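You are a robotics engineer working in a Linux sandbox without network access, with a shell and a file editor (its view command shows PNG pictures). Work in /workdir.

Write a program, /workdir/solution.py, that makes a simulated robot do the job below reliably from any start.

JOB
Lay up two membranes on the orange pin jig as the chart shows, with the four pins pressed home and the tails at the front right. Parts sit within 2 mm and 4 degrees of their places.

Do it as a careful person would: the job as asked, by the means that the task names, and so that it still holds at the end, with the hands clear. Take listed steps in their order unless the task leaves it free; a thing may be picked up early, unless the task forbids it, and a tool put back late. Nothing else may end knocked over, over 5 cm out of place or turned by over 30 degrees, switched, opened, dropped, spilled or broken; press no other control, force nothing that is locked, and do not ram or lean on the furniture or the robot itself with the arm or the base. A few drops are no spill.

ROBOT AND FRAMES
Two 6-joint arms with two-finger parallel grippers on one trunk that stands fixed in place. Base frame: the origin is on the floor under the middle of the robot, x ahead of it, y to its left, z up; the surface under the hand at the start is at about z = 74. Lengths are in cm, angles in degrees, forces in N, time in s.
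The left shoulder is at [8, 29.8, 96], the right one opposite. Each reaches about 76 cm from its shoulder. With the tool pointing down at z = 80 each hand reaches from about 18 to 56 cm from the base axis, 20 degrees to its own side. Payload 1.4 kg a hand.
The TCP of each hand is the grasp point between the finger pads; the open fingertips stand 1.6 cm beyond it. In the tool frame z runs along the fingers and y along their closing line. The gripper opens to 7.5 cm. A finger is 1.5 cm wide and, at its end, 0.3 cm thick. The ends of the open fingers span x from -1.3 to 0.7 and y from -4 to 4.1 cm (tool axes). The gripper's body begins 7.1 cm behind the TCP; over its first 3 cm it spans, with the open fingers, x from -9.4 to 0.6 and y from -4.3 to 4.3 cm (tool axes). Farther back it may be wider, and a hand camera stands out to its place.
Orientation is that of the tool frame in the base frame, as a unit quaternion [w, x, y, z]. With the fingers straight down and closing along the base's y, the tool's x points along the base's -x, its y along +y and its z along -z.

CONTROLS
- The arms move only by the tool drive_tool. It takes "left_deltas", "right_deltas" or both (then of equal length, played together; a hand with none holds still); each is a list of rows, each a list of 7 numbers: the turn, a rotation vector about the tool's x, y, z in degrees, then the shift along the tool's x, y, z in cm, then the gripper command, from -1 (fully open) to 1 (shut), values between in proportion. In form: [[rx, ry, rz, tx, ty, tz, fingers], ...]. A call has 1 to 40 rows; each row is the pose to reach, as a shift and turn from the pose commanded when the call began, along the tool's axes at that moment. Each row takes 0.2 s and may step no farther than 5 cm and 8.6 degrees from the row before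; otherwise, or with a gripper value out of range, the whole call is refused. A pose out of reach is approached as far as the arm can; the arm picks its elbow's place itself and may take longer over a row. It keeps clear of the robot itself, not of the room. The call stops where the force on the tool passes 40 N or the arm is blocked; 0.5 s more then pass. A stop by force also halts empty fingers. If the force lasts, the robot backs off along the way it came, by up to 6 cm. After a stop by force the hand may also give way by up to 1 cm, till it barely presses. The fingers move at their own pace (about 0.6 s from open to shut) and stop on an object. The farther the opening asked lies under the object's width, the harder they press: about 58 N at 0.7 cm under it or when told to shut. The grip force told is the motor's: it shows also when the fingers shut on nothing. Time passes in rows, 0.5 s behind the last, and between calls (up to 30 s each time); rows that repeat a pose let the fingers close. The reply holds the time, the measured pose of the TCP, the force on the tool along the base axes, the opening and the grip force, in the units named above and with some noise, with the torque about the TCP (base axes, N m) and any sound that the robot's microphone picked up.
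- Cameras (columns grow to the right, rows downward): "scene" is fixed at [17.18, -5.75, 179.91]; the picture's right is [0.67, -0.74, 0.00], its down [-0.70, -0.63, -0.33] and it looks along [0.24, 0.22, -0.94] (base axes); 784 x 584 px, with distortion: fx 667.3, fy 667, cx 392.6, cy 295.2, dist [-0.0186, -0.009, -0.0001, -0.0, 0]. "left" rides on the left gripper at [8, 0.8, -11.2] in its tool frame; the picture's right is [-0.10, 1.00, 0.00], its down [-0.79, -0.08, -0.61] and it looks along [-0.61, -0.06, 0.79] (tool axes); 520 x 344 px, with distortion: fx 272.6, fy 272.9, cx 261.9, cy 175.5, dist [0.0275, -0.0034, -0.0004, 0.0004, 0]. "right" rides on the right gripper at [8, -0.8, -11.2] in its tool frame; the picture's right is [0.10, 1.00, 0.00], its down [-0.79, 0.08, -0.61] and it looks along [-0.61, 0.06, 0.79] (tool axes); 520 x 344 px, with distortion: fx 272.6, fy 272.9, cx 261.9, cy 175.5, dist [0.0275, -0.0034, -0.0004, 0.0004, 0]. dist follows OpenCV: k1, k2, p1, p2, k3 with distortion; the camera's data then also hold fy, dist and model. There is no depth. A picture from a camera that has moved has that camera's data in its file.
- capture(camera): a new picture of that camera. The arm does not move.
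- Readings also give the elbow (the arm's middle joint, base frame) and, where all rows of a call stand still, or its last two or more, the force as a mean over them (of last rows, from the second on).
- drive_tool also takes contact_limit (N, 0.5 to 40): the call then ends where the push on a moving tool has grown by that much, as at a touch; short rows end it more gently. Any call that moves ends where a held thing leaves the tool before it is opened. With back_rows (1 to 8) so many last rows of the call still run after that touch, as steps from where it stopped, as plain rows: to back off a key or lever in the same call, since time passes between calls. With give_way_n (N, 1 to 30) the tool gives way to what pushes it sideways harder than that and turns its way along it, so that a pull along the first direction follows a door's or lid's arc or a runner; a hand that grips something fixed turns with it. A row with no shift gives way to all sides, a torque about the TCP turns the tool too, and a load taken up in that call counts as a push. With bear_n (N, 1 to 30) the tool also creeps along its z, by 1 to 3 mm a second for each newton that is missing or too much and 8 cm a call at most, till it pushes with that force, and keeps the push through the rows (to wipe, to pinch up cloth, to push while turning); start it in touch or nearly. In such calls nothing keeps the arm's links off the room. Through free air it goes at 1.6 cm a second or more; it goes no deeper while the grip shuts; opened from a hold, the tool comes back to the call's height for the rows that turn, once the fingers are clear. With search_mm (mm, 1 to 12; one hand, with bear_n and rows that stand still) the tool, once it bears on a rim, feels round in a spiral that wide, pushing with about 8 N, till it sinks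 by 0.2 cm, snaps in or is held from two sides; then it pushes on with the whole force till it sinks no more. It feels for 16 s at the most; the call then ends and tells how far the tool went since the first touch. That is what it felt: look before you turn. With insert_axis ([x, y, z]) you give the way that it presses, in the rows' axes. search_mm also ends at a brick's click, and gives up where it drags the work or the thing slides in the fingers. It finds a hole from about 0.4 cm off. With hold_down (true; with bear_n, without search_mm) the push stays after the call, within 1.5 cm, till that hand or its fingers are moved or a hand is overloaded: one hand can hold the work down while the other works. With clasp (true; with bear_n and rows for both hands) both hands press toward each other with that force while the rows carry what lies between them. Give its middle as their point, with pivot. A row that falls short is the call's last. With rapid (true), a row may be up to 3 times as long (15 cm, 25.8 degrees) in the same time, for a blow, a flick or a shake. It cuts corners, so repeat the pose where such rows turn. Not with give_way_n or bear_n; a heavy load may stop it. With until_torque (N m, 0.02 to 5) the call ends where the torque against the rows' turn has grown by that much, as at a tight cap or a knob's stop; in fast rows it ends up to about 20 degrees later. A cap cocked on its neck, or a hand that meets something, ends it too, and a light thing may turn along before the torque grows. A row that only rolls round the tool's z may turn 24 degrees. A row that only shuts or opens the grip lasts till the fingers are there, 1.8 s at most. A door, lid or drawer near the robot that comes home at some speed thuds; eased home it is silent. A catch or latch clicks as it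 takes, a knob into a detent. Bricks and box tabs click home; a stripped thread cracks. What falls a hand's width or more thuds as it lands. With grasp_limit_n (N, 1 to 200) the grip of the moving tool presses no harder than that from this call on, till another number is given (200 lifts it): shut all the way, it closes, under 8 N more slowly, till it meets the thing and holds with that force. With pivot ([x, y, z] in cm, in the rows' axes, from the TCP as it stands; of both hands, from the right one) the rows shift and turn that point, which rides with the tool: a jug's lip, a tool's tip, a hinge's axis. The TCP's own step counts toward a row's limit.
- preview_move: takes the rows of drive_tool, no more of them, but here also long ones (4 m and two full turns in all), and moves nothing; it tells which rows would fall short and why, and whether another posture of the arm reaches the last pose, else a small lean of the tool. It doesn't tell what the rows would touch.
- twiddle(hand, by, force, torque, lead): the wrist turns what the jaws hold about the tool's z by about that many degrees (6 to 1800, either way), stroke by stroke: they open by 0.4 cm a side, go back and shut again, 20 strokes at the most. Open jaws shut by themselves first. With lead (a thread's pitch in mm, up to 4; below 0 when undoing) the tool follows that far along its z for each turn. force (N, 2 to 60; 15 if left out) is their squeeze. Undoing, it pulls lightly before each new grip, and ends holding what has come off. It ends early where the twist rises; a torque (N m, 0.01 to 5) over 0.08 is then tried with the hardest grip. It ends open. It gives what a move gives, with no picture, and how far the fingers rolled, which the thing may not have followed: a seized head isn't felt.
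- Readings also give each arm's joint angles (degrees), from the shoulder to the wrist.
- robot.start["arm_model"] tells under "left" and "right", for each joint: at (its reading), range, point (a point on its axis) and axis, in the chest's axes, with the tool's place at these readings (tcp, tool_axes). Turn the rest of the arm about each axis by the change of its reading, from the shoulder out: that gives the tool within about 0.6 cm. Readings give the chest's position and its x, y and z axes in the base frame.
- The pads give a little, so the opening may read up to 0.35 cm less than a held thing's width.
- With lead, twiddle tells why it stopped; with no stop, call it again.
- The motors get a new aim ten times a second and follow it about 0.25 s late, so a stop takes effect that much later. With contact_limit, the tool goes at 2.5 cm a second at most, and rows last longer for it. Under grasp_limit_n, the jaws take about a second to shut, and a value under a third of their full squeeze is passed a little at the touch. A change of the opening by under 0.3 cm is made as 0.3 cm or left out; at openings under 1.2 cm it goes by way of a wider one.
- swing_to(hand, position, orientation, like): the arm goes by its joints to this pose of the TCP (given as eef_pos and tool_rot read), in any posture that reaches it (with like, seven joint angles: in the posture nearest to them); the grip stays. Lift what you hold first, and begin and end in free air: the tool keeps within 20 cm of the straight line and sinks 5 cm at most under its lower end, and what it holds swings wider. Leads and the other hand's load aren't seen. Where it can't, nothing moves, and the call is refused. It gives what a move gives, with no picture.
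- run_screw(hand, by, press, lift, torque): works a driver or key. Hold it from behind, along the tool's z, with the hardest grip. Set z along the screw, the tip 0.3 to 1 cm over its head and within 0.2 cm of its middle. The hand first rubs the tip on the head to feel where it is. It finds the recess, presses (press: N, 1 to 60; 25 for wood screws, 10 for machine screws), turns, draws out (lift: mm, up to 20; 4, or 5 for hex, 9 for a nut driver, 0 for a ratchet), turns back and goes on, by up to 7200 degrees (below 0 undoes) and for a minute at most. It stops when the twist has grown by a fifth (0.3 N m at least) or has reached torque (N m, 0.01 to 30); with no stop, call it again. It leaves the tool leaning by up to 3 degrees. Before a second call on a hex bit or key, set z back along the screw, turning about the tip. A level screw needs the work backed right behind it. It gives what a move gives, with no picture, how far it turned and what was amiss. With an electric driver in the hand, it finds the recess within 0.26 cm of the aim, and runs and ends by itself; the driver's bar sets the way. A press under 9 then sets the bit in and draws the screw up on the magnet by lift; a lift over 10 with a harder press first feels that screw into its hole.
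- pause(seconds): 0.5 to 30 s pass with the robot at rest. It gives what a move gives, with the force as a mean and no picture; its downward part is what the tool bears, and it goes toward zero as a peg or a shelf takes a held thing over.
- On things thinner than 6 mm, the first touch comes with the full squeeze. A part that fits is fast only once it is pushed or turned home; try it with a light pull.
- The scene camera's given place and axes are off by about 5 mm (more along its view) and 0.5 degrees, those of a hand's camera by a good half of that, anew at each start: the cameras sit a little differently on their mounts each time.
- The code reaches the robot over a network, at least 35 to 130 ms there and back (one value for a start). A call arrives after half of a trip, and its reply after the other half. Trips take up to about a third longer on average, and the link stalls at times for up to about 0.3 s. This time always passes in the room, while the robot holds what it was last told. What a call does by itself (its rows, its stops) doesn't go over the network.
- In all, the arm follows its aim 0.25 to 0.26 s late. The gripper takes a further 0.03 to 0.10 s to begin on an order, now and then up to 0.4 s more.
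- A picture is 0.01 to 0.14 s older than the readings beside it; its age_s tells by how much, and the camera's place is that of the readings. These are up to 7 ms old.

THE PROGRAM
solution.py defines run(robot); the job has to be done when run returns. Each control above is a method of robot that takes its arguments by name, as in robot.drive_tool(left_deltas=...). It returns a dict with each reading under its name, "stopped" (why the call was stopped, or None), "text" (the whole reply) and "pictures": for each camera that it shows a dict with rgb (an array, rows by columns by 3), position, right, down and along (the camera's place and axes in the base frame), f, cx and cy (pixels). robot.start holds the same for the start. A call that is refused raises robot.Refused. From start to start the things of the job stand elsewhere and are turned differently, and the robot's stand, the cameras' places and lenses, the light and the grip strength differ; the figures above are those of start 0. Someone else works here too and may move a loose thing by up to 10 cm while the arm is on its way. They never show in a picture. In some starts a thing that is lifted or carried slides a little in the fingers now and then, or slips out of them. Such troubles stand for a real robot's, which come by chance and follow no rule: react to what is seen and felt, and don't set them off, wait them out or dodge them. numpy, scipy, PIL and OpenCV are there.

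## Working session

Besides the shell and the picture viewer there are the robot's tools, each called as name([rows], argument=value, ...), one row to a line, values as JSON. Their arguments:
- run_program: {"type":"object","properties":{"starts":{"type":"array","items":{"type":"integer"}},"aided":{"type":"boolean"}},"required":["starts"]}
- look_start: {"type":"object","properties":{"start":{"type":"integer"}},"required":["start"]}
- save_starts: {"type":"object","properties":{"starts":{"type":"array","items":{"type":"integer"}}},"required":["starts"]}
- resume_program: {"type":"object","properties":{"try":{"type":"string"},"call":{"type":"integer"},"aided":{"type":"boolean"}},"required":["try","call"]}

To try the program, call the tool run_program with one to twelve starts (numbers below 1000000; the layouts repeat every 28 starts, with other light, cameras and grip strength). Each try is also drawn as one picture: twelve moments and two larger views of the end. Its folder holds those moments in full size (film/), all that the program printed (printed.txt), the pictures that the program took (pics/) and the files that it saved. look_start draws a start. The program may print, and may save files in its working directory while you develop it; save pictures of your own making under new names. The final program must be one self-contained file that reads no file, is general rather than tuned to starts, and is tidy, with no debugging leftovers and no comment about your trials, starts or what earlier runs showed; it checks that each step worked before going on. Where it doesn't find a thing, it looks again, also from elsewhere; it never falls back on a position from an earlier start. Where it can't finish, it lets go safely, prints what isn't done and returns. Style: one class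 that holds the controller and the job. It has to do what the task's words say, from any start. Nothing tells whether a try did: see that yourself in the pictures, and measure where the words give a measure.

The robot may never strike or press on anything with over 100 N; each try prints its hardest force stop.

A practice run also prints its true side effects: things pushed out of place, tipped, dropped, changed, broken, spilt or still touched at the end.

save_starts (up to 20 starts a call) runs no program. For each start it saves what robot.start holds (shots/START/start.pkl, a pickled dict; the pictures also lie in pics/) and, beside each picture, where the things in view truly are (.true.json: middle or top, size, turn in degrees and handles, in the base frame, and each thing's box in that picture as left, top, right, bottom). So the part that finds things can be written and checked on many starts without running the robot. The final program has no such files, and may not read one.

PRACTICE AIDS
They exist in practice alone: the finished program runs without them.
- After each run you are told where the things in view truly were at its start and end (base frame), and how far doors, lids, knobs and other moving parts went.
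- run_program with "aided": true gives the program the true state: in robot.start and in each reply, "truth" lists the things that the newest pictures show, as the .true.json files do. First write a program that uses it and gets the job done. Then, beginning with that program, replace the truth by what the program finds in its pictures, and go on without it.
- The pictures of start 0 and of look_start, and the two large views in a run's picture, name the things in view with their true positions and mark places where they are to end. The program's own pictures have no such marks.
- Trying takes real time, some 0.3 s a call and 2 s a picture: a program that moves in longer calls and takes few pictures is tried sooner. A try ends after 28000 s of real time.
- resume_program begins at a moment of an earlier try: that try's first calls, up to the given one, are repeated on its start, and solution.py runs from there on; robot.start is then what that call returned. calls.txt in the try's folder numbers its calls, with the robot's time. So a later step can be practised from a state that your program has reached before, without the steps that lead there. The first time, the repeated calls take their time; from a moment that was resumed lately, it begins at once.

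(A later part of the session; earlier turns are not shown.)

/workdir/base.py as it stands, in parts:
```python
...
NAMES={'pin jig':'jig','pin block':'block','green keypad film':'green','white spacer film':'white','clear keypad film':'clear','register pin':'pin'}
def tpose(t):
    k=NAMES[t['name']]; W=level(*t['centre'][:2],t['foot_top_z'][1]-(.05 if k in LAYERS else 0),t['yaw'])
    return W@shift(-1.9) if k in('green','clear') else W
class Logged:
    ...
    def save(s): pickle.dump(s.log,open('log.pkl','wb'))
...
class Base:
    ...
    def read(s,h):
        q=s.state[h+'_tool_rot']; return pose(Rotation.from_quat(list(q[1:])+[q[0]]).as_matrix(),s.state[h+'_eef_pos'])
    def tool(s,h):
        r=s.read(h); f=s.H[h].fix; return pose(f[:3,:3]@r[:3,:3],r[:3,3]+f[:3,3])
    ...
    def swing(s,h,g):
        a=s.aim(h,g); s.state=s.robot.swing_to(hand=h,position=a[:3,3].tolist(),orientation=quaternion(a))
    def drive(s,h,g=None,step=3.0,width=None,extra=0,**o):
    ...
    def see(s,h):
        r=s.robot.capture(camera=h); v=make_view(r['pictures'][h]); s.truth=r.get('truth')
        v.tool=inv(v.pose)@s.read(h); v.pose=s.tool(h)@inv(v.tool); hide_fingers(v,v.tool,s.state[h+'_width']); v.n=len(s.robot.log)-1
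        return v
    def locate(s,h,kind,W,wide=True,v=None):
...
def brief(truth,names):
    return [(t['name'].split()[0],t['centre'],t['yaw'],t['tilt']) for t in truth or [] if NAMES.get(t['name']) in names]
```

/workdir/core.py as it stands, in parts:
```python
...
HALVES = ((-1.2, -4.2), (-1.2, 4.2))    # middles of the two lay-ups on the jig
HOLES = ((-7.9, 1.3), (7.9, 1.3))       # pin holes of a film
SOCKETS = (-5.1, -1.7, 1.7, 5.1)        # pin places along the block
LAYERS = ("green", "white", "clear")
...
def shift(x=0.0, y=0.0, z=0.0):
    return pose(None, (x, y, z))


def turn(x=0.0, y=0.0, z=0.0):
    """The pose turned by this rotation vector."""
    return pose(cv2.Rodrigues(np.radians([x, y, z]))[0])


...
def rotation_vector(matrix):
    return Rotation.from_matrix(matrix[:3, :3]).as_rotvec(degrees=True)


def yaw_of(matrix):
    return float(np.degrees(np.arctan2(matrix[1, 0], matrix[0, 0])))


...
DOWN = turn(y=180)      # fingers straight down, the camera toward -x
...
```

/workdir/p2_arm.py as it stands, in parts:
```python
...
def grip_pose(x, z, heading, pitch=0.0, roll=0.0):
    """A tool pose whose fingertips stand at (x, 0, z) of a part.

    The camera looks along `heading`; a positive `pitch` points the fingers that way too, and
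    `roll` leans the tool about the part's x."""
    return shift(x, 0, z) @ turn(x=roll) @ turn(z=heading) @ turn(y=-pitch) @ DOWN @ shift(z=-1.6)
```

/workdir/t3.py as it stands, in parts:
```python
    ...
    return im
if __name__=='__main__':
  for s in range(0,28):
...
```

View /workdir/pics/a.png

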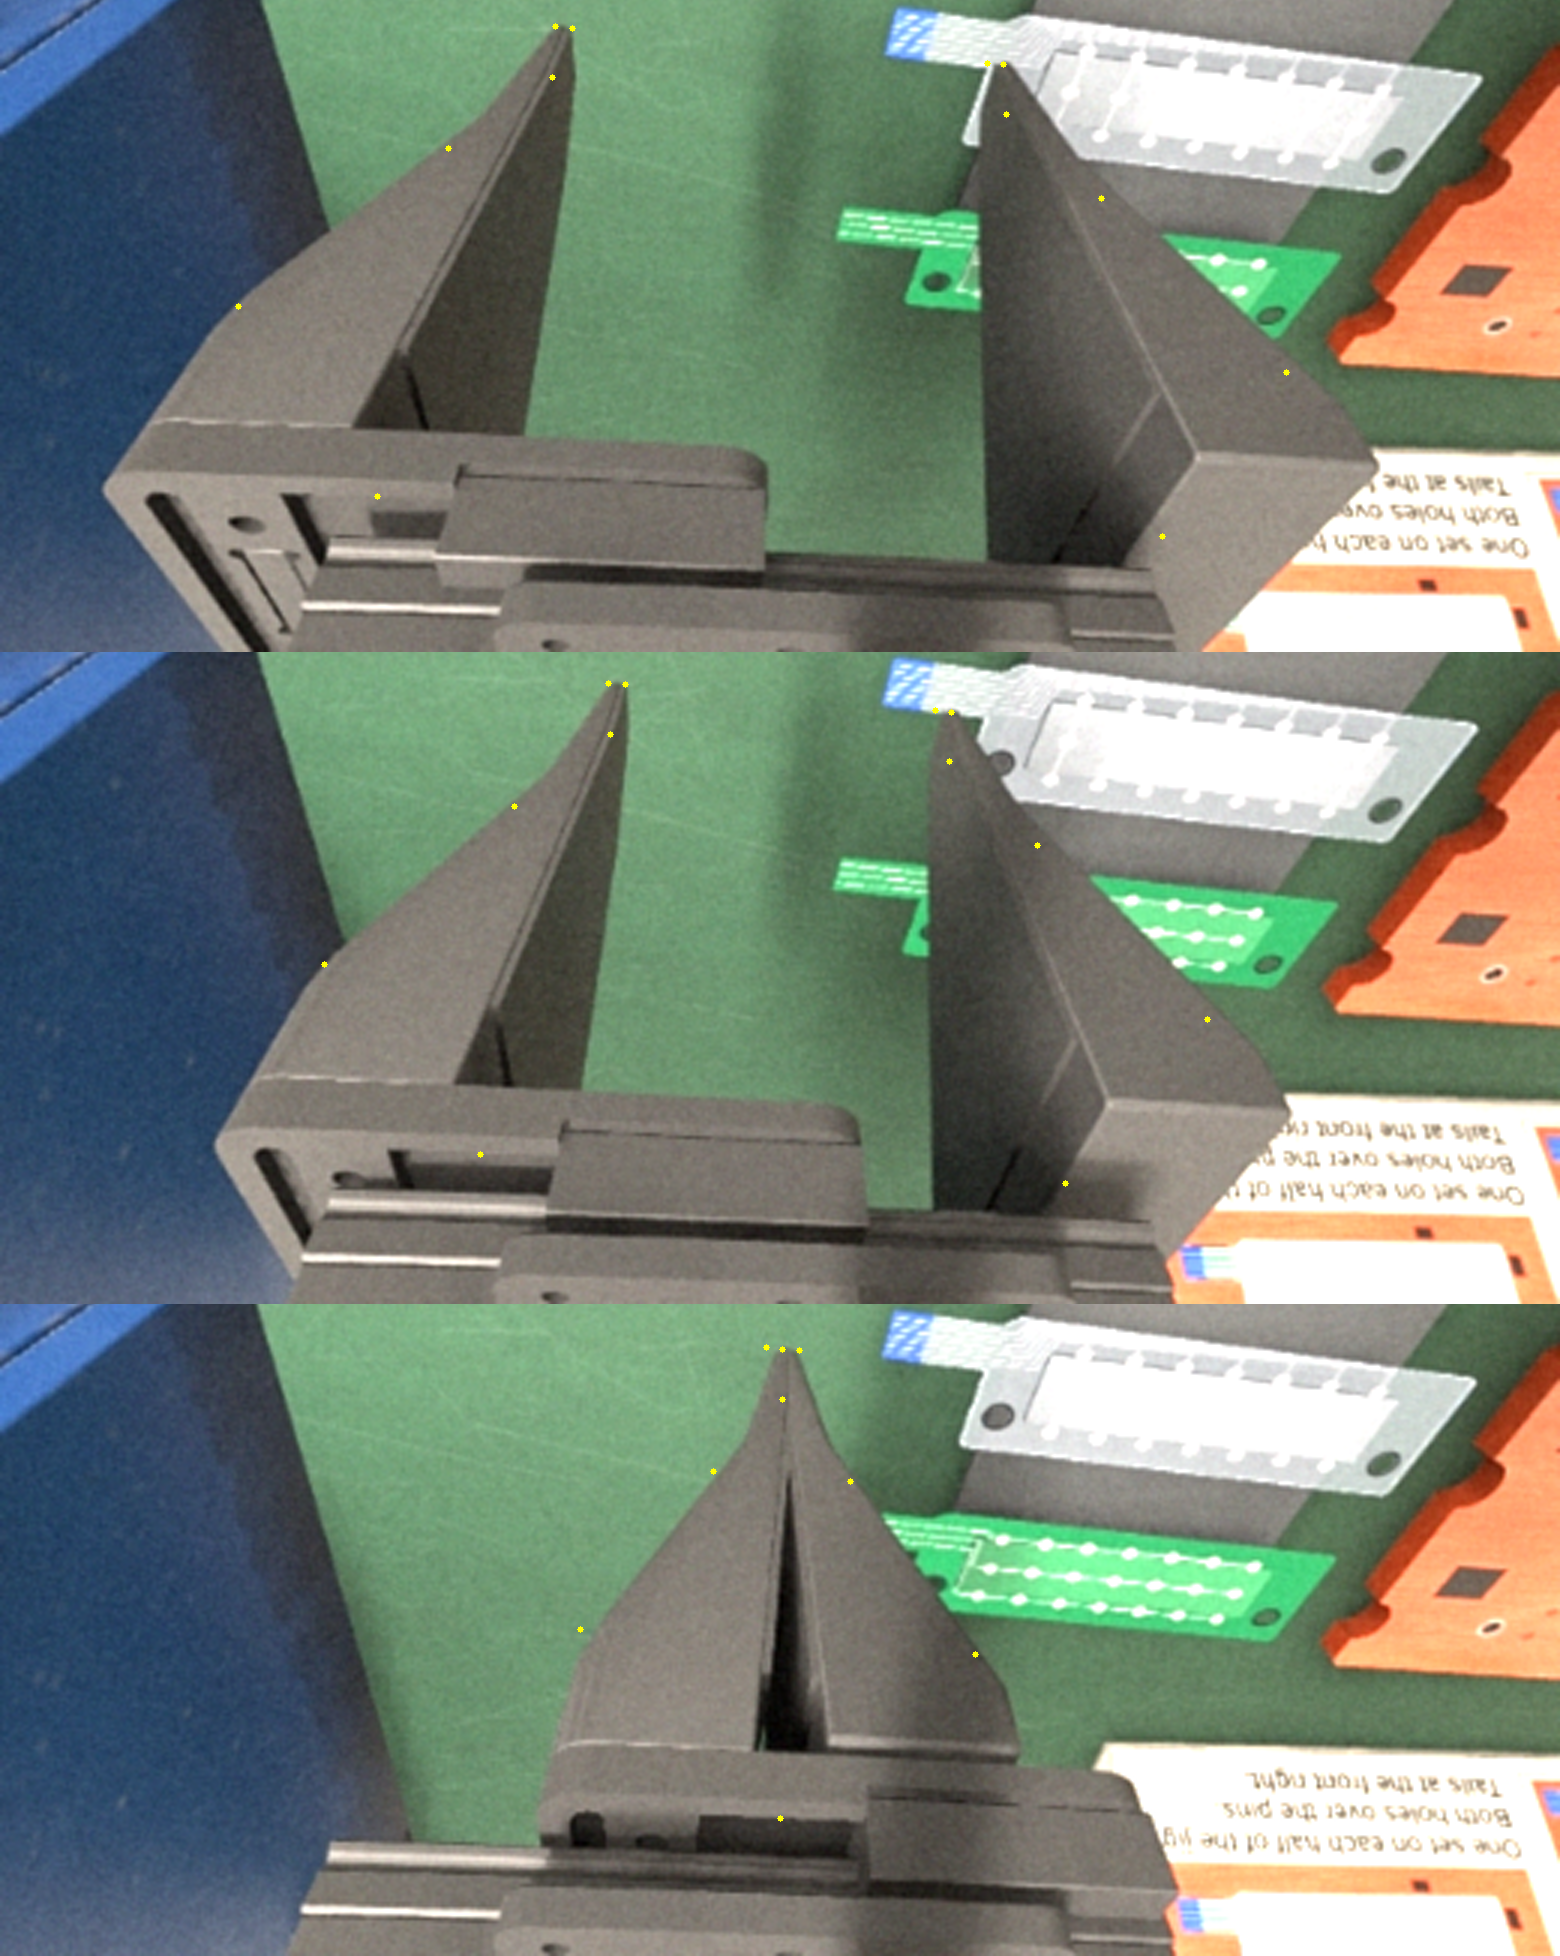

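```bash
cd /workdir && ls runs/008_start8/pics/*.png | xargs -n1 basename | tr '\n' ' '; head -20 runs/008_start8/calls.txt | cut -c1-150
```

```text
000_left.png 000_right.png 000_scene.png 003_scene.png 005_left.png 007_left.png 009_left.png 011_left.png 014_left.png 016_left.png 021_left.png 023_left.png 025_left.png 027_left.png 029_left.png 032_left.png 034_left.png 039_left.png 041_left.png 043_left.png 045_left.png 047_left.png 050_left.png 052_left.png 057_left.png 060_right.png 062_right.png 064_right.png 067_right.png 069_right.png 071_right.png 076_right.png 078_right.png 080_right.png 083_right.png 085_right.png 087_right.png 089_right.png 094_right.png 096_right.png 098_right.png 101_right.png 103_right.png 105_right.png 107_right.png 112_right.png 1 1.3 s swing_to
2 2.6 s swing_to
3 2.7 s capture
4 3.9 s swing_to
5 3.9 s capture
6 5.0 s drive_tool
7 5.0 s capture
8 5.8 s drive_tool
9 5.9 s capture
10 6.8 s drive_tool
11 6.9 s capture
12 10.0 s drive_tool
13 10.0 s capture
14 11.4 s drive_tool
15 11.4 s capture
16 13.2 s drive_tool
17 14.6 s drive_tool
18 15.7 s drive_tool
19 15.8 s capture
20 16.8 s swing_to
```

```bash
cd /workdir && cat > show.py <<'EOF'
# python3 show.py RUN cols scale [crop x0,y0,x1,y1] idx...
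import sys,pickle,glob,numpy as np,cv2
def load(run): return pickle.load(open(glob.glob(f'/workdir/runs/{int(run):03d}_*/log.pkl')[0],'rb'))
def grid(ims,cols,out='/workdir/pics/a.png'):
    h=max(i.shape[0] for i in ims); w=max(i.shape[1] for i in ims)
    M=np.zeros((h*((len(ims)+cols-1)//cols),w*cols,3),np.uint8)
    for k,i in enumerate(ims): M[h*(k//cols):h*(k//cols)+i.shape[0],w*(k%cols):w*(k%cols)+i.shape[1]]=i
    cv2.imwrite(out,M[...,::-1])
if __name__=='__main__':
    L=load(sys.argv[1]); cols=int(sys.argv[2]); sc=float(sys.argv[3]); a=sys.argv[4:]; crop=None
    if ',' in a[0]: crop=list(map(int,a.pop(0).split(',')))
    ims=[]
    for i in map(int,a):
        im=np.array(list(L[i][2]['pictures'].values())[0]['rgb'])
        if crop: im=im[crop[1]:crop[3],crop[0]:crop[2]]
        im=cv2.resize(im,None,fx=sc,fy=sc,interpolation=cv2.INTER_CUBIC if sc>=1 else cv2.INTER_AREA); cv2.putText(im,str(i),(3,16),0,.55,(255,255,0),2); ims.append(im)
    grid(ims,cols)
EOF
python3 show.py 8 3 1 11 15 31 47 80 96
```

```text
(no output)
```

View /workdir/pics/a.png

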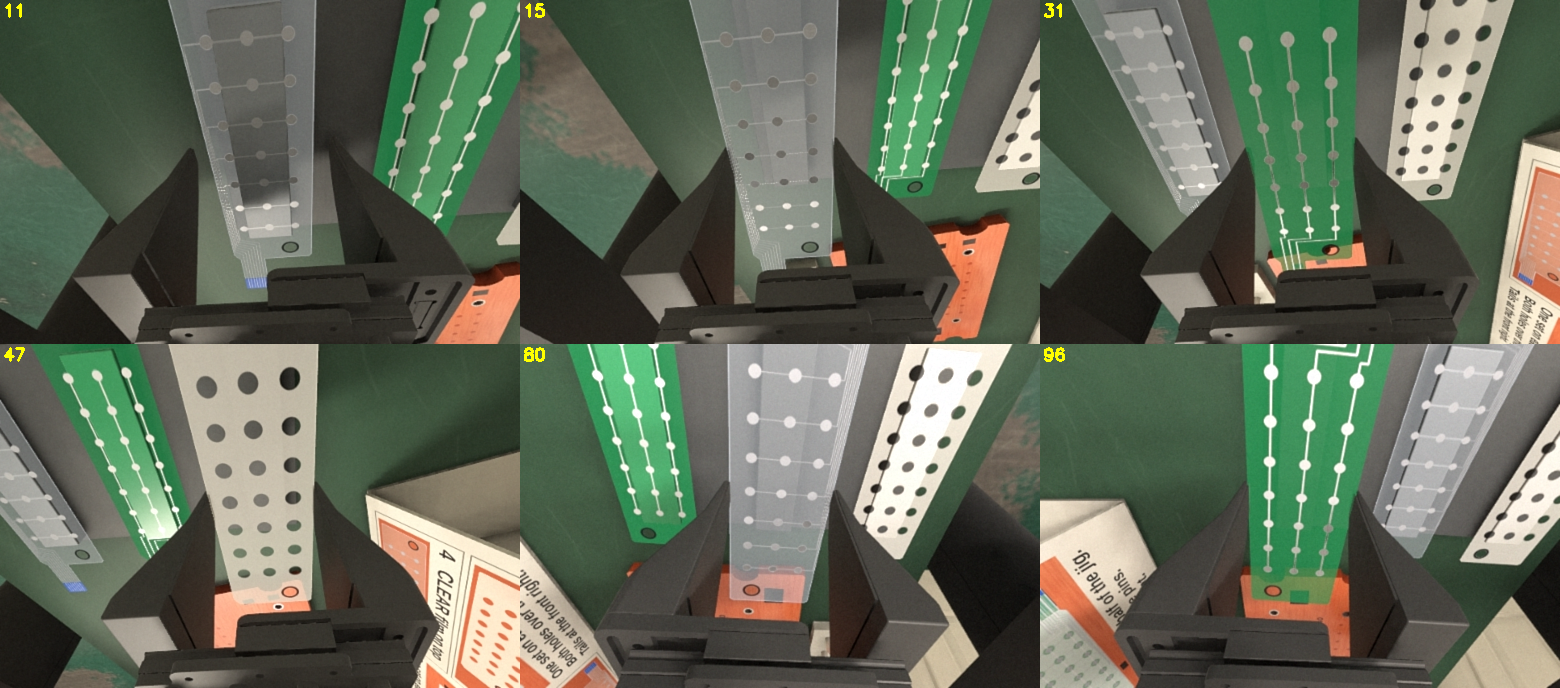

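```bash
cd /workdir && cat > solution.py <<'EOF'
import sys; sys.path.insert(0,'/workdir')
from base import *
def run(robot):
    sys.stdout=open('out.txt','w'); R=Logged(robot)
    try: go(R)
    finally: R.save(); sys.stdout.flush()
def note(r): return [l for l in r['text'].split('\n') if not l.startswith(('left','right','chest','t:'))]
def go(R):
    b=Base(R)
    b.swing('right',shift(25,-40,100)@DOWN); b.swing('left',shift(25,40,100)@DOWN)
    T=[(NAMES[t['name']],tpose(t)) for t in R.capture(camera='scene')['truth'] if t['name'] in NAMES]
    J=[W for k,W in T if k=='jig'][0]; B=[W for k,W in T if k=='block'][0]
    for h,sock,half,hole,pitch,off,opts in [('left',0,1,0,20,(0,0),dict(search_mm=4)),('left',1,0,0,0,(0,0),{}),('right',3,1,1,20,(.2,.15),dict(search_mm=4)),('right',2,0,1,0,(0,0),dict(search_mm=4))]:
        if h=='right' and sock==3: b.swing('left',shift(25,40,100)@DOWN)
        print('---',h,sock,half,hole,pitch,off,opts)
        g=lambda z: B@shift(SOCKETS[sock])@grip_pose(0,z,90,pitch)
        b.swing(h,g(8)); b.drive(h,width=2.6); B=b.locate(h,'block',B); b.drive(h,g(4)); B=b.locate(h,'block',B,False); b.drive(h,g(2.5)); B=b.locate(h,'block',B,False)
        b.drive(h,g(.5),step=1); B=b.locate(h,'block',B,False); print('at',(inv(B@shift(SOCKETS[sock]))@b.tool(h)@shift(z=1.6))[:3,3])
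        G=inv(b.tool(h))@B@shift(SOCKETS[sock],0,-1)
        r=b.drive(h,width=0,grasp_limit_n=200,extra=3); print('grip',r[h+'_width'],r[h+'_gripper_force'],r[h+'_force'],note(r)); B=b.locate(h,'block',B,False)
        G2=inv(b.tool(h))@B@shift(SOCKETS[sock],0,-1); print(G[:3,3],G2[:3,3]); G[1,3]=0
        r=b.drive(h,shift(z=5)@b.tool(h),step=1); v=b.see(h); print(v.n,'lifted',r[h+'_width'],r[h+'_force'],note(r),brief(b.truth,['pin','block']))
        hd=yaw_of(B)-yaw_of(J)
        P=lambda z: J@shift(*HALVES[half])@shift(*HOLES[hole])@shift(*off,z)@turn(z=hd)@inv(G)
        b.drive(h,P(4.5)); J=b.locate(h,'jig',J); b.drive(h,P(1.5)); J=b.locate(h,'jig',J,False);b.drive(h,P(.5)); J=b.locate(h,'jig',J,False);b.drive(h,P(.3)); J=b.locate(h,'jig',J,False)
        def where(): return (inv(J@shift(*HALVES[half])@shift(*HOLES[hole]))@b.tool(h)@G)[:3,3]
        print('above',where(),brief(b.truth,['pin']))
        ax=(b.tool(h)[:3,:3].T@[0,0,-1]).tolist()
        r=b.drive(h,extra=9,bear_n=25,insert_axis=ax,**opts); print('pressed',r['t'],where(),r[h+'_force'],r[h+'_width'],note(r)); J=b.locate(h,'jig',J,False); print(where(),brief(b.truth,['pin','jig']))
        r=b.drive(h,width=2.6,extra=2); print(where(),note(r)); b.drive(h,shift(z=5)@b.tool(h)); J=b.locate(h,'jig',J,False); print(where(),[(t['centre'],t['foot_top_z'],t['tilt']) for t in b.truth if t['name']=='register pin'])
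    b.swing(h,shift(25,-40,100)@DOWN); R.capture(camera='scene')
EOF
```

```text
(no output)
```

run_program(starts=[8], aided=true)

```text
start 8: the program crashed; ended at 3 s after 3 calls; force stops 0; side effects: none; picture: runs/009_start8/film.png
truly, at the start (base frame, cm): pin jig middle [43.5, -1.0, 74.6], turned -90.0 degrees; clear keypad film middle [34.3, 27.7, 76.0], turned -101.0 degrees; green keypad film middle [43.1, 26.1, 76.0], turned -101.0 degrees; white spacer film middle [52.3, 26.3, 76.0], turned -101.0 degrees; white spacer film middle [28.7, -26.7, 76.0], turned -93.0 degrees; clear keypad film middle [37.6, -29.0, 76.0], turned -93.0 degrees; green keypad film middle [46.6, -29.5, 76.0], turned -93.0 degrees; register pin middle [30.8, 8.0, 75.7], turned -91.0 degrees; register pin middle [30.7, 4.6, 75.7], turned -91.0 degrees; register pin middle [30.7, 1.2, 75.7], turned -91.0 degrees; register pin middle [30.7, -2.2, 75.7], turned -91.0 degrees; pin block middle [30.7, 2.9, 74.6], turned -91.0 degrees; film rest middle [37.7, -27.1, 75.0], turned -93.0 degrees; film rest middle [43.5, 27.9, 75.0], turned -101.0 degrees; lay-up chart middle [69.9, -0.6, 87.3], turned -88.0 degrees
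truly, at the end (base frame, cm): pin jig middle [43.5, -1.0, 74.6], turned -90.0 degrees; clear keypad film middle [34.3, 27.7, 76.0], turned -101.0 degrees; green keypad film middle [43.1, 26.1, 76.0], turned -101.0 degrees; white spacer film middle [52.3, 26.3, 76.0], turned -101.0 degrees; white spacer film middle [28.7, -26.7, 76.0], turned -93.0 degrees; clear keypad film middle [37.6, -29.0, 76.0], turned -93.0 degrees; green keypad film middle [46.6, -29.5, 76.0], turned -93.0 degrees; register pin middle [30.8, 8.0, 75.7], turned -91.0 degrees; register pin middle [30.7, 4.6, 75.7], turned -91.0 degrees; register pin middle [30.7, 1.2, 75.7], turned -91.0 degrees; register pin middle [30.7, -2.2, 75.7], turned -91.0 degrees; film rest middle [37.7, -27.1, 75.0], turned -93.0 degrees; film rest middle [43.5, 27.9, 75.0], turned -101.0 degrees
Traceback (most recent call last):
  File "solution.py", line 5, in run
    try: go(R)
         ~~^^^
  File "solution.py", line 12, in go
    J=[W for k,W in T if k=='jig'][0]; B=[W for k,W in T if k=='block'][0]
                                         ~~~~~~~~~~~~~~~~~~~~~~~~~~~~~~^^^
IndexError: list index out of range
```

```bash
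cd /workdir && cut -c1-420 runs/009_start8/out.txt
```

```text
(no output)
```

```bash
cd /workdir && sed -i "s/T=\[(NAMES\[t\['name'\]\],tpose(t)) for t in R.capture(camera='scene')\['truth'\] if t\['name'\] in NAMES\]/T=[(NAMES[t['name']],tpose(t)) for t in R.start['truth']+R.capture(camera='scene')['truth'] if t['name'] in NAMES]/" solution.py && grep -n "T=\[" solution.py
```

```text
11:    T=[(NAMES[t['name']],tpose(t)) for t in R.start['truth']+R.capture(camera='scene')['truth'] if t['name'] in NAMES]
```

run_program(starts=[8], aided=true)

```text
start 8: the program ran to its end; ended at 98 s after 110 calls; force stops 1, the hardest at 40 N; side effects: none; picture: runs/010_start8/film.png
truly, at the start (base frame, cm): pin jig middle [43.5, -1.0, 74.6], turned -90.0 degrees; clear keypad film middle [34.3, 27.7, 76.0], turned -101.0 degrees; green keypad film middle [43.1, 26.1, 76.0], turned -101.0 degrees; white spacer film middle [52.3, 26.3, 76.0], turned -101.0 degrees; white spacer film middle [28.7, -26.7, 76.0], turned -93.0 degrees; clear keypad film middle [37.6, -29.0, 76.0], turned -93.0 degrees; green keypad film middle [46.6, -29.5, 76.0], turned -93.0 degrees; register pin middle [30.8, 8.0, 75.7], turned -91.0 degrees; register pin middle [30.7, 4.6, 75.7], turned -91.0 degrees; register pin middle [30.7, 1.2, 75.7], turned -91.0 degrees; register pin middle [30.7, -2.2, 75.7], turned -91.0 degrees; pin block middle [30.7, 2.9, 74.6], turned -91.0 degrees; film rest middle [37.7, -27.1, 75.0], turned -93.0 degrees; film rest middle [43.5, 27.9, 75.0], turned -101.0 degrees; lay-up chart middle [69.9, -0.6, 87.3], turned -88.0 degrees
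truly, at the end (base frame, cm): pin jig middle [43.7, -0.7, 74.6], turned -90.0 degrees; clear keypad film middle [34.3, 27.7, 76.0], turned -101.0 degrees; green keypad film middle [43.1, 26.1, 76.0], turned -101.0 degrees; white spacer film middle [52.3, 26.3, 76.0], turned -101.0 degrees; white spacer film middle [28.7, -26.7, 76.0], turned -93.0 degrees; clear keypad film middle [37.6, -29.0, 76.0], turned -93.0 degrees; green keypad film middle [46.6, -29.5, 76.0], turned -93.0 degrees; register pin middle [49.1, 8.4, 75.7], turned -88.0 degrees; register pin middle [40.7, 8.4, 75.7], turned -89.0 degrees; register pin middle [40.8, -7.4, 75.7], turned -90.0 degrees; register pin middle [30.8, -2.3, 75.7], turned -89.0 degrees; film rest middle [37.7, -27.1, 75.0], turned -93.0 degrees; film rest middle [43.5, 27.9, 75.0], turned -101.0 degrees
```

```bash
cd /workdir && cut -c1-420 runs/010_start8/out.txt
```

```text
--- left 0 1 0 20 (0, 0) {'search_mm': 4}
6 left block fit 1.00 [1. 0. 0.] tilt 3.4 dz -0.30 moved [ 0.31 -0.72] 3.2
8 left block fit 0.95 [0.95 0.   0.  ] tilt 0.1 dz -0.05 moved [-0.14 -0.22] -0.1
10 left block fit 0.91 [0.91 0.   0.  ] tilt 0.2 dz 0.06 moved [-0.02 -0.03] -0.2
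12 left block fit 0.90 [0.9 0.  0. ] tilt 0.0 dz 0.00 moved [0.01 0.04] 0.1
at [ 0.02 -0.01  1.32]
grip 0.65 50.3 [0.4, -0.3, 2.2] []
14 left block fit 0.94 [0.94 0.   0.  ] tilt 0.1 dz -0.02 moved [0.05 0.05] 0.0
[0.79 0.01 3.78] [0.68 0.06 3.77]
16 lifted 0.65 [0.2, 0.8, -3.2] [] [('register', [30.7, 8.0, 80.4], -91.0, 2), ('register', [30.7, 4.6, 75.7], -91.0, 0), ('register', [30.7, 1.2, 75.7], -91.0, 0), ('register', [30.7, -2.2, 75.7], -91.0, 0), ('pin', [30.7, 2.9, 74.6], -91.0, 0)]
18 left jig fit 1.00 [1.   1.   0.96] tilt 0.7 dz -0.03 moved [ 0.66 -0.88] 2.3
20 left jig fit 0.99 [0.98 1.   0.93] tilt 0.0 dz 0.02 moved [-0.02 -0.11] 0.0
22 left jig fit 0.99 [1.   1.   0.93] tilt 0.1 dz -0.00 moved [-0.01 -0.02] -0.0
24 left jig fit 0.98 [1.  1.  0.9] tilt 0.2 dz -0.07 moved [ 0.   -0.02] 0.0
above [-0.02 -0.08  0.05] [('register', [49.0, 8.1, 76.8], -88.0, 2), ('register', [30.7, 4.6, 75.7], -91.0, 0), ('register', [30.7, 1.2, 75.7], -91.0, 0), ('register', [30.7, -2.2, 75.7], -91.0, 0)]
   # 25 drive_tool stopped: stopped in row 10 (left hand): it sank and bears again, or is held from two sides; the commanded pose is now the measured one
pressed 20.4 [-0.14 -0.01 -1.19] [1.5, -1.1, 4.9] 0.65 ['the left tool went since the first touch: [-0.01, -0.03, -0.67]', 'heard: snap', 'stopped in row 10 (left hand): it sank and bears again, or is held from two sides; the commanded pose is now the measured one']
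26 left jig fit 0.98 [1.  1.  0.9] tilt 0.2 dz 0.13 moved [0.09 0.17] 0.2
[ 0.03 -0.06 -1.05] [('pin', [43.5, -1.0, 74.6], -90.0, 0), ('register', [49.0, 8.0, 75.7], -88.0, 3), ('register', [30.7, 4.6, 75.7], -91.0, 0), ('register', [30.7, 1.2, 75.7], -91.0, 0), ('register', [30.7, -2.2, 75.7], -91.0, 0)]
[ 0.03 -0.15 -1.18] []
29 left jig fit 0.98 [1.   1.   0.87] tilt 0.3 dz -0.22 moved [-0.02 -0.06] -0.1
[-0.04 -0.19  3.17] [([49.0, 8.0, 75.7], [74.2, 77.2], 1), ([30.7, 4.6, 75.7], [74.2, 77.2], 0), ([30.7, 1.2, 75.7], [74.2, 77.2], 0), ([30.7, -2.2, 75.7], [74.2, 77.2], 0)]
--- left 1 0 0 0 (0, 0) {}
32 left block fit 1.00 [1. 0. 0.] tilt 0.5 dz 0.22 moved [-0.25  0.1 ] 0.4
34 left block fit 1.00 [1. 0. 0.] tilt 0.5 dz 0.07 moved [ 0.04 -0.04] -0.0
36 left block fit 1.00 [1. 0. 0.] tilt 0.1 dz 0.06 moved [-0.04 -0.08] -0.3
38 left block fit 1.00 [1. 0. 0.] tilt 0.1 dz -0.04 moved [0.1  0.07] 0.3
at [0.09 0.09 0.43]
grip 0.65 49.6 [-0.2, 0.6, 1.1] []
40 left block fit 1.00 [1. 0. 0.] tilt 0.1 dz 0.00 moved [ 0.02 -0.13] 0.0
[0.09 0.09 3.03] [ 0.08 -0.05  3.03]
42 lifted 0.65 [-0.2, -0.4, -3.5] [] [('register', [49.0, 8.0, 75.7], -88.0, 1), ('register', [30.7, 4.6, 80.4], -91.0, 0), ('register', [30.7, 1.2, 75.7], -91.0, 0), ('register', [30.7, -2.3, 75.7], -91.0, 0), ('pin', [30.7, 2.8, 74.6], -90.0, 0)]
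44 left jig fit 1.00 [1.   1.   0.99] tilt 0.4 dz 0.08 moved [-0.22  0.29] 0.1
46 left jig fit 0.99 [1.   1.   0.95] tilt 0.1 dz 0.01 moved [0.05 0.01] 0.1
48 left jig fit 0.99 [1.   1.   0.95] tilt 0.0 dz 0.00 moved [0.07 0.08] 0.1
50 left jig fit 0.99 [1.   1.   0.94] tilt 0.0 dz 0.01 moved [0.02 0.03] 0.1
above [ 0.07 -0.04  0.34] [('register', [49.0, 8.1, 75.7], -88.0, 1), ('register', [40.6, 8.0, 77.0], -90.0, 1), ('register', [30.7, 1.2, 75.7], -91.0, 0), ('register', [30.7, -2.3, 75.7], -91.0, 0)]
pressed 38.1 [ 0.07 -0.28 -1.36] [2.1, 1.7, 25.3] 0.65 ['heard: snap']
52 left jig fit 0.99 [1.   1.   0.92] tilt 0.4 dz 0.35 moved [-0.3  -0.17] -0.3
[-0.04 -0.01 -1.01] [('pin', [43.5, -1.0, 74.6], -90.0, 0), ('register', [49.0, 8.0, 75.7], -88.0, 1), ('register', [40.6, 8.1, 75.7], -90.0, 1), ('register', [30.7, 1.2, 75.7], -91.0, 0), ('register', [30.7, -2.3, 75.7], -91.0, 0)]
   # 53 drive_tool stopped: stopped in row 1 (left hand): the force on the tool passed its limit at 40 N (the readings are from after the stop); the commanded pose is now the measured one
[ 0.39  0.15 -0.85] ['stops so far: 1, the hardest at 40 N', 'stopped in row 1 (left hand): the force on the tool passed its limit at 40 N (the readings are from after the stop); the commanded pose is now the measured one']
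55 left jig fit 0.99 [1.   1.   0.97] tilt 0.4 dz -0.45 moved [0.13 0.  ] 0.0
[-0.03 -0.1   3.13] [([49.0, 8.0, 75.7], [74.2, 77.2], 1), ([40.6, 8.1, 75.7], [74.2, 77.2], 0), ([30.7, 1.2, 75.7], [74.2, 77.2], 0), ([30.7, -2.3, 75.7], [74.2, 77.2], 0)]
--- right 3 1 1 20 (0.2, 0.15) {'search_mm': 4}
59 right block fit 1.00 [1. 0. 0.] tilt 2.9 dz -0.68 moved [-0.45  1.83] -4.0
61 right block fit 0.98 [0.98 0.   0.  ] tilt 0.1 dz 0.01 moved [-0.11  0.21] -0.2
63 right block fit 0.98 [0.98 0.   0.  ] tilt 0.0 dz 0.02 moved [-0.05  0.04] -0.1
65 right block fit 0.96 [0.96 0.   0.  ] tilt 0.1 dz 0.03 moved [ 0.06 -0.06] -0.1
at [0.07 0.02 1.58]
grip 0.0 38.6 [-2.2, -2.5, 2.0] ['stops so far: 1, the hardest at 40 N']
67 right block fit 1.00 [1. 0. 0.] tilt 0.2 dz 0.02 moved [ 0.12 -0.05] 0.7
[0.92 0.08 4.01] [0.81 0.   4.11]
69 lifted 0.0 [-0.6, -0.7, -2.4] ['stops so far: 1, the hardest at 40 N'] [('register', [49.0, 8.0, 75.7], -88.0, 1), ('register', [40.6, 8.1, 75.7], -90.0, 0), ('register', [30.8, 1.2, 75.7], -90.0, 0), ('register', [30.9, -2.3, 75.7], -89.0, 6), ('pin', [30.8, 2.8, 74.6], -90.0, 0)]
71 right jig fit 1.00 [1. 1. 1.] tilt 1.3 dz 0.01 moved [-0.5   1.52] -3.9
73 right jig fit 1.00 [1. 1. 1.] tilt 0.1 dz 0.01 moved [0.01 0.08] -0.0
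75 right jig fit 1.00 [1. 1. 1.] tilt 0.1 dz 0.04 moved [-0.01  0.  ] 0.0
77 right jig fit 1.00 [1. 1. 1.] tilt 0.1 dz -0.02 moved [ 0.06 -0.06] -0.1
above [0.23 0.11 0.26] [('register', [49.0, 8.0, 75.7], -88.0, 1), ('register', [40.6, 8.1, 75.7], -90.0, 0), ('register', [30.8, 1.2, 75.7], -90.0, 0), ('register', [30.9, -2.3, 75.7], -89.0, 6)]
pressed 74.3 [ 0.27  0.24 -2.65] [-5.1, -1.6, 10.2] 0.0 ['the right tool went since the first touch: [0.01, 0.04, 0.0]', 'stops so far: 1, the hardest at 40 N']
79 right jig fit 1.00 [1. 1. 1.] tilt 0.1 dz 0.16 moved [ 0.02 -0.06] -0.1
[ 0.19  0.25 -2.48] [('pin', [43.5, -1.0, 74.6], -90.0, 0), ('register', [49.0, 8.1, 75.7], -88.0, 1), ('register', [40.6, 8.1, 75.7], -90.0, 0), ('register', [30.8, 1.2, 75.7], -90.0, 0), ('register', [30.9, -2.3, 75.7], -89.0, 6)]
[ 0.73  0.27 -2.45] ['stops so far: 1, the hardest at 40 N']
82 right jig fit 1.00 [1. 1. 1.] tilt 0.2 dz -0.21 moved [0.14 0.46] 0.7
[0.82 0.02 1.71] [([49.1, 8.4, 75.7], [74.2, 77.2], 1), ([40.7, 8.4, 75.7], [74.2, 77.2], 0), ([30.8, 1.2, 75.7], [74.2, 77.2], 0), ([30.9, -2.3, 75.7], [74.2, 77.3], 6)]
--- right 2 0 1 0 (0, 0) {'search_mm': 4}
85 right block fit 1.00 [1. 0. 0.] tilt 0.4 dz 0.02 moved [-0.09 -0.1 ] 0.1
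87 right block fit 1.00 [1. 0. 0.] tilt 0.4 dz 0.09 moved [0.11 0.04] -0.2
89 right block fit 1.00 [1. 0. 0.] tilt 0.2 dz 0.07 moved [-0.03  0.  ] 0.1
91 right block fit 1.00 [1. 0. 0.] tilt 0.1 dz -0.03 moved [0.07 0.  ] -0.0
at [ 0.06 -0.09  0.43]
grip 0.65 50.4 [-1.2, -1.9, 3.6] ['stops so far: 1, the hardest at 40 N']
93 right block fit 1.00 [1. 0. 0.] tilt 0.0 dz 0.05 moved [-0.02  0.03] 0.1
[-0.09  0.07  3.03] [-0.08  0.09  3.05]
95 lifted 0.65 [1.8, 3.5, -2.6] ['stops so far: 1, the hardest at 40 N'] [('register', [49.1, 8.4, 75.7], -88.0, 1), ('register', [40.7, 8.4, 75.7], -89.0, 0), ('register', [30.8, 1.1, 80.3], -90.0, 0), ('register', [30.8, -2.3, 75.7], -89.0, 0), ('pin', [30.8, 2.8, 74.6], -90.0, 0)]
97 right jig fit 0.99 [1.   1.   0.95] tilt 0.6 dz 0.12 moved [-0.14 -0.25] 0.2
99 right jig fit 0.98 [1.   1.   0.94] tilt 0.1 dz 0.07 moved [ 0.15 -0.15] -0.3
101 right jig fit 0.99 [1.   1.   0.97] tilt 0.1 dz -0.04 moved [-0.    0.03] -0.0
103 right jig fit 0.99 [1.   1.   0.97] tilt 0.1 dz -0.00 moved [-0.05  0.09] 0.1
above [ 0.11 -0.    0.29] [('register', [49.1, 8.4, 75.7], -88.0, 1), ('register', [40.7, 8.4, 75.7], -89.0, 0), ('register', [40.8, -7.5, 76.9], -89.0, 1), ('register', [30.8, -2.3, 75.7], -89.0, 0)]
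   # 104 drive_tool stopped: stopped in row 10 (right hand): it sank and bears again, or is held from two sides; the commanded pose is now the measured one
pressed 93.3 [-0.04 -0.11 -1.02] [1.5, 0.0, 4.7] 0.65 ['the right tool went since the first touch: [0.02, -0.02, -0.65]', 'heard: snap', 'stops so far: 1, the hardest at 40 N', 'stopped in row 10 (right hand): it sank and bears again, or is held from two sides; the commanded pose is now the measured one']
105 right jig fit 1.00 [1.   1.   0.98] tilt 0.1 dz 0.05 moved [-0.11  0.09] 0.2
[ 0.04 -0.01 -0.97] [('pin', [43.7, -0.7, 74.6], -90.0, 0), ('register', [49.1, 8.4, 75.7], -88.0, 1), ('register', [40.7, 8.4, 75.7], -89.0, 0), ('register', [40.9, -7.4, 75.7], -90.0, 1), ('register', [30.8, -2.3, 75.7], -89.0, 0)]
[ 0.03  0.02 -0.92] ['stops so far: 1, the hardest at 40 N']
108 right jig fit 0.99 [1.   1.   0.95] tilt 0.2 dz -0.16 moved [ 0.06 -0.08] -0.1
[ 0.09 -0.13  3.33] [([49.1, 8.4, 75.7], [74.2, 77.2], 1), ([40.7, 8.4, 75.7], [74.2, 77.2], 0), ([40.8, -7.4, 75.7], [74.2, 77.2], 1), ([30.8, -2.3, 75.7], [74.2, 77.2], 0)]
```

```bash
cd /workdir && python3 - <<'EOF'
from show import *
L=load(10)
for i in (9,11,62,64):
    n,k,r=L[i]; h='left' if 'left_deltas' in k else 'right'
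    print(i,np.round(k[h+'_deltas'][-1],2),r[h+'_eef_pos'],r[h+'_joint angles'],r[h+'_force'],[l for l in r['text'].split('\n') if not l.startswith(('left_','right_','chest'))])
print(L[0][2]['arm_model']['left']['range'])
EOF
python3 show.py 10 3 2 130,0,390,220 12 16 20 24 26 29 38 42 46 50 52 55
```

```text
9 [ 0.28  0.34 -0.08  0.79 -0.15  1.38  0.31] [30.17, 7.1, 79.55] [44.7, 19.3, 0.0, 127.5, 16.2, 103.1, 45.3] [-0.4, 1.8, 2.2] ['t: 7.1', "left joints allow a turn about the tool's z of: [170.0, -70.0]"]
11 [0.23 0.21 0.06 0.77 0.03 1.91 0.31] [30.13, 7.02, 78.31] [44.8, 21.4, 0.0, 128.3, 13.3, 103.1, 45.5] [0.4, 0.2, 2.4] ['t: 8.3', "left hand out of reach, approached as far as the arm can: row 3 (row 3: the arm would meet the robot's body; short by 0.8 cm and 0.0 degrees)", "left joints allow a turn about the tool's z of: [170.0, -70.0]"]
62 [ 0.47 -0.31 -0.07  0.71  0.13  1.45  0.31] [29.55, -1.13, 79.95] [53.0, 26.4, 0.0, 115.3, 23.7, 106.7, 53.0] [-0.1, -1.0, 2.4] ['t: 46.0', "right joints allow a turn about the tool's z of: [60.0, -180.0]", 'stops so far: 1, the hardest at 40 N']
64 [-0.16  0.43  0.13  0.87 -0.01  1.91  0.31] [29.53, -1.18, 78.9] [53.0, 27.9, 0.0, 115.9, 21.8, 106.7, 53.1] [-1.7, -3.2, 1.6] ['t: 47.0', "right hand out of reach, approached as far as the arm can: row 2 (row 2: the arm would meet the robot's body; short by 0.4 cm and 0.0 degrees)", "right joints allow a turn about the tool's z of: [60.0, -180.0]", 'stops so far: 1, the hardest at 40 N']
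[[-148.0, 173.0], [-88.0, 118.0], [0.0, 0.0], [2.0, 175.0], [-88.0, 88.0], [2.0, 178.0], [-118.0, 118.0]]
```

View /workdir/pics/a.png

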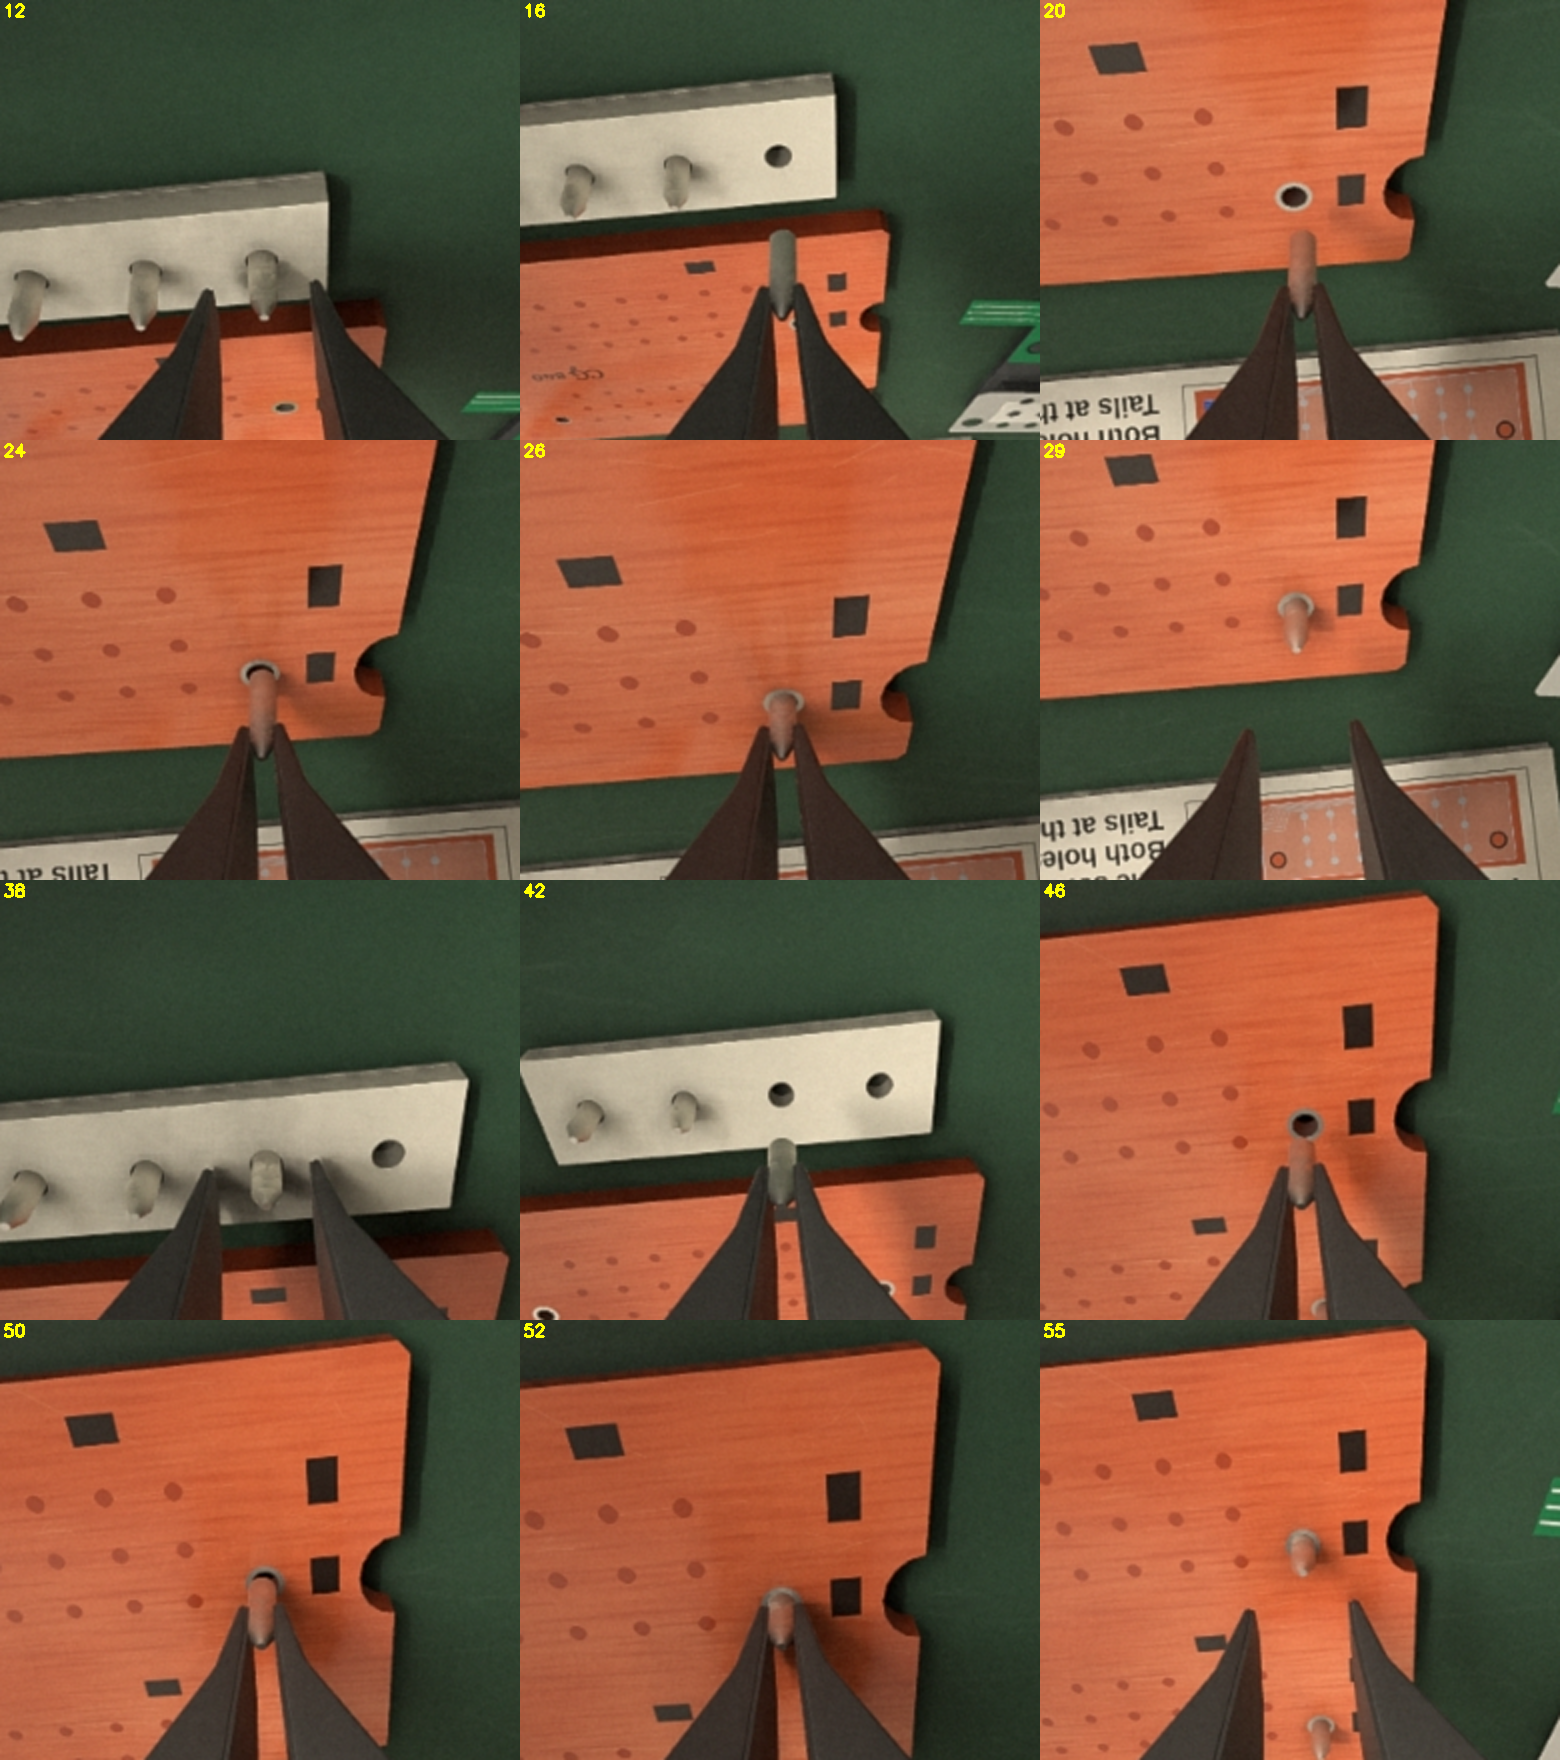

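```bash
cd /workdir && cat > solution.py <<'EOF'
import sys; sys.path.insert(0,'/workdir')
from base import *
import re
def run(robot):
    sys.stdout=open('out.txt','w'); R=Logged(robot)
    try: go(R)
    finally: R.save(); sys.stdout.flush()
def note(r): return [l for l in r['text'].split('\n') if not l.startswith(('left_','right_','chest','t:','left j','right j'))]
def go(R):
    b=Base(R)
    b.swing('right',shift(25,-45,100)@DOWN); b.swing('left',shift(25,45,100)@DOWN)
    tr=R.start['truth']+R.capture(camera='scene')['truth']
    T=[(NAMES[t['name']],tpose(t)) for t in tr if t['name'] in NAMES]
    J=[W for k,W in T if k=='jig'][0]; B=[W for k,W in T if k=='block'][0]
    h='left'
    for y in (10,30,45):
      for z,hd,p,r in [(76,0,0,0),(76,0,20,0),(76,0,-20,0),(81,0,0,0),(86,0,0,0),(76,-90,0,0),(76,-45,0,0),(76,-90,0,10),(76,-90,30,0),(76,-120,0,0)]:
        if y!=10 and (z,hd,p,r) not in [(76,0,0,0),(76,-90,0,0)]: continue
        rows=[]; xs=np.arange(40,12,-1.)
        for x in xs:
            g=shift(x,y,z)@turn(z=hd)@turn(x=r)@turn(y=-p)@DOWN@shift(z=-1.6); d=inv(b.read(h))@g
            rows.append(np.r_[rotation_vector(d),d[:3,3]].tolist()+[-1])
        o=R.preview_move(left_deltas=rows); print(y,z,hd,p,r,o['text'][:330].replace('\n',' | '))
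    # drag things
    h='right'
    W=sorted([W for k,W in T if k in LAYERS and W[1,3]<J[1,3]],key=lambda W:W[0,3])[1]
    g=lambda y,z: W@shift(0,y)@grip_pose(0,z,180,0,0)
    b.swing(h,g(0,6)); W=b.locate(h,'clear',W); b.drive(h,g(4.5,3),width=0.0,extra=2); W=b.locate(h,'clear',W,False)
    r=b.drive(h,g(4.5,-2.5),step=.5,contact_limit=6); W=b.locate(h,'clear',W,False); print('rest base',(inv(W)@b.tool(h)@shift(z=1.6))[:3,3],r[h+'_force'])
    b.drive(h,g(4.5,-1.0)); r=b.drive(h,g(-5,-1.0),step=.7); print(r[h+'_force'],note(r)); b.see(h); print([(t['name'],t['centre'],t['yaw'],t['tilt']) for t in b.truth])
    b.drive(h,shift(z=6)@b.tool(h))
    g=lambda x,y,z: J@shift(x,y)@grip_pose(0,z,180,0,0)
    b.swing(h,g(15,-6,8)); J=b.locate(h,'jig',J); b.drive(h,g(15,-6.5,2)); J=b.locate(h,'jig',J,False); b.drive(h,g(15,-6.5,-.6)); r=b.drive(h,g(4,-6.5,-.6),step=.7); print(r[h+'_force'],note(r))
    b.drive(h,shift(z=6)@b.tool(h)); b.swing(h,shift(25,-45,100)@DOWN); R.capture(camera='scene')
EOF
```

```text
(no output)
```

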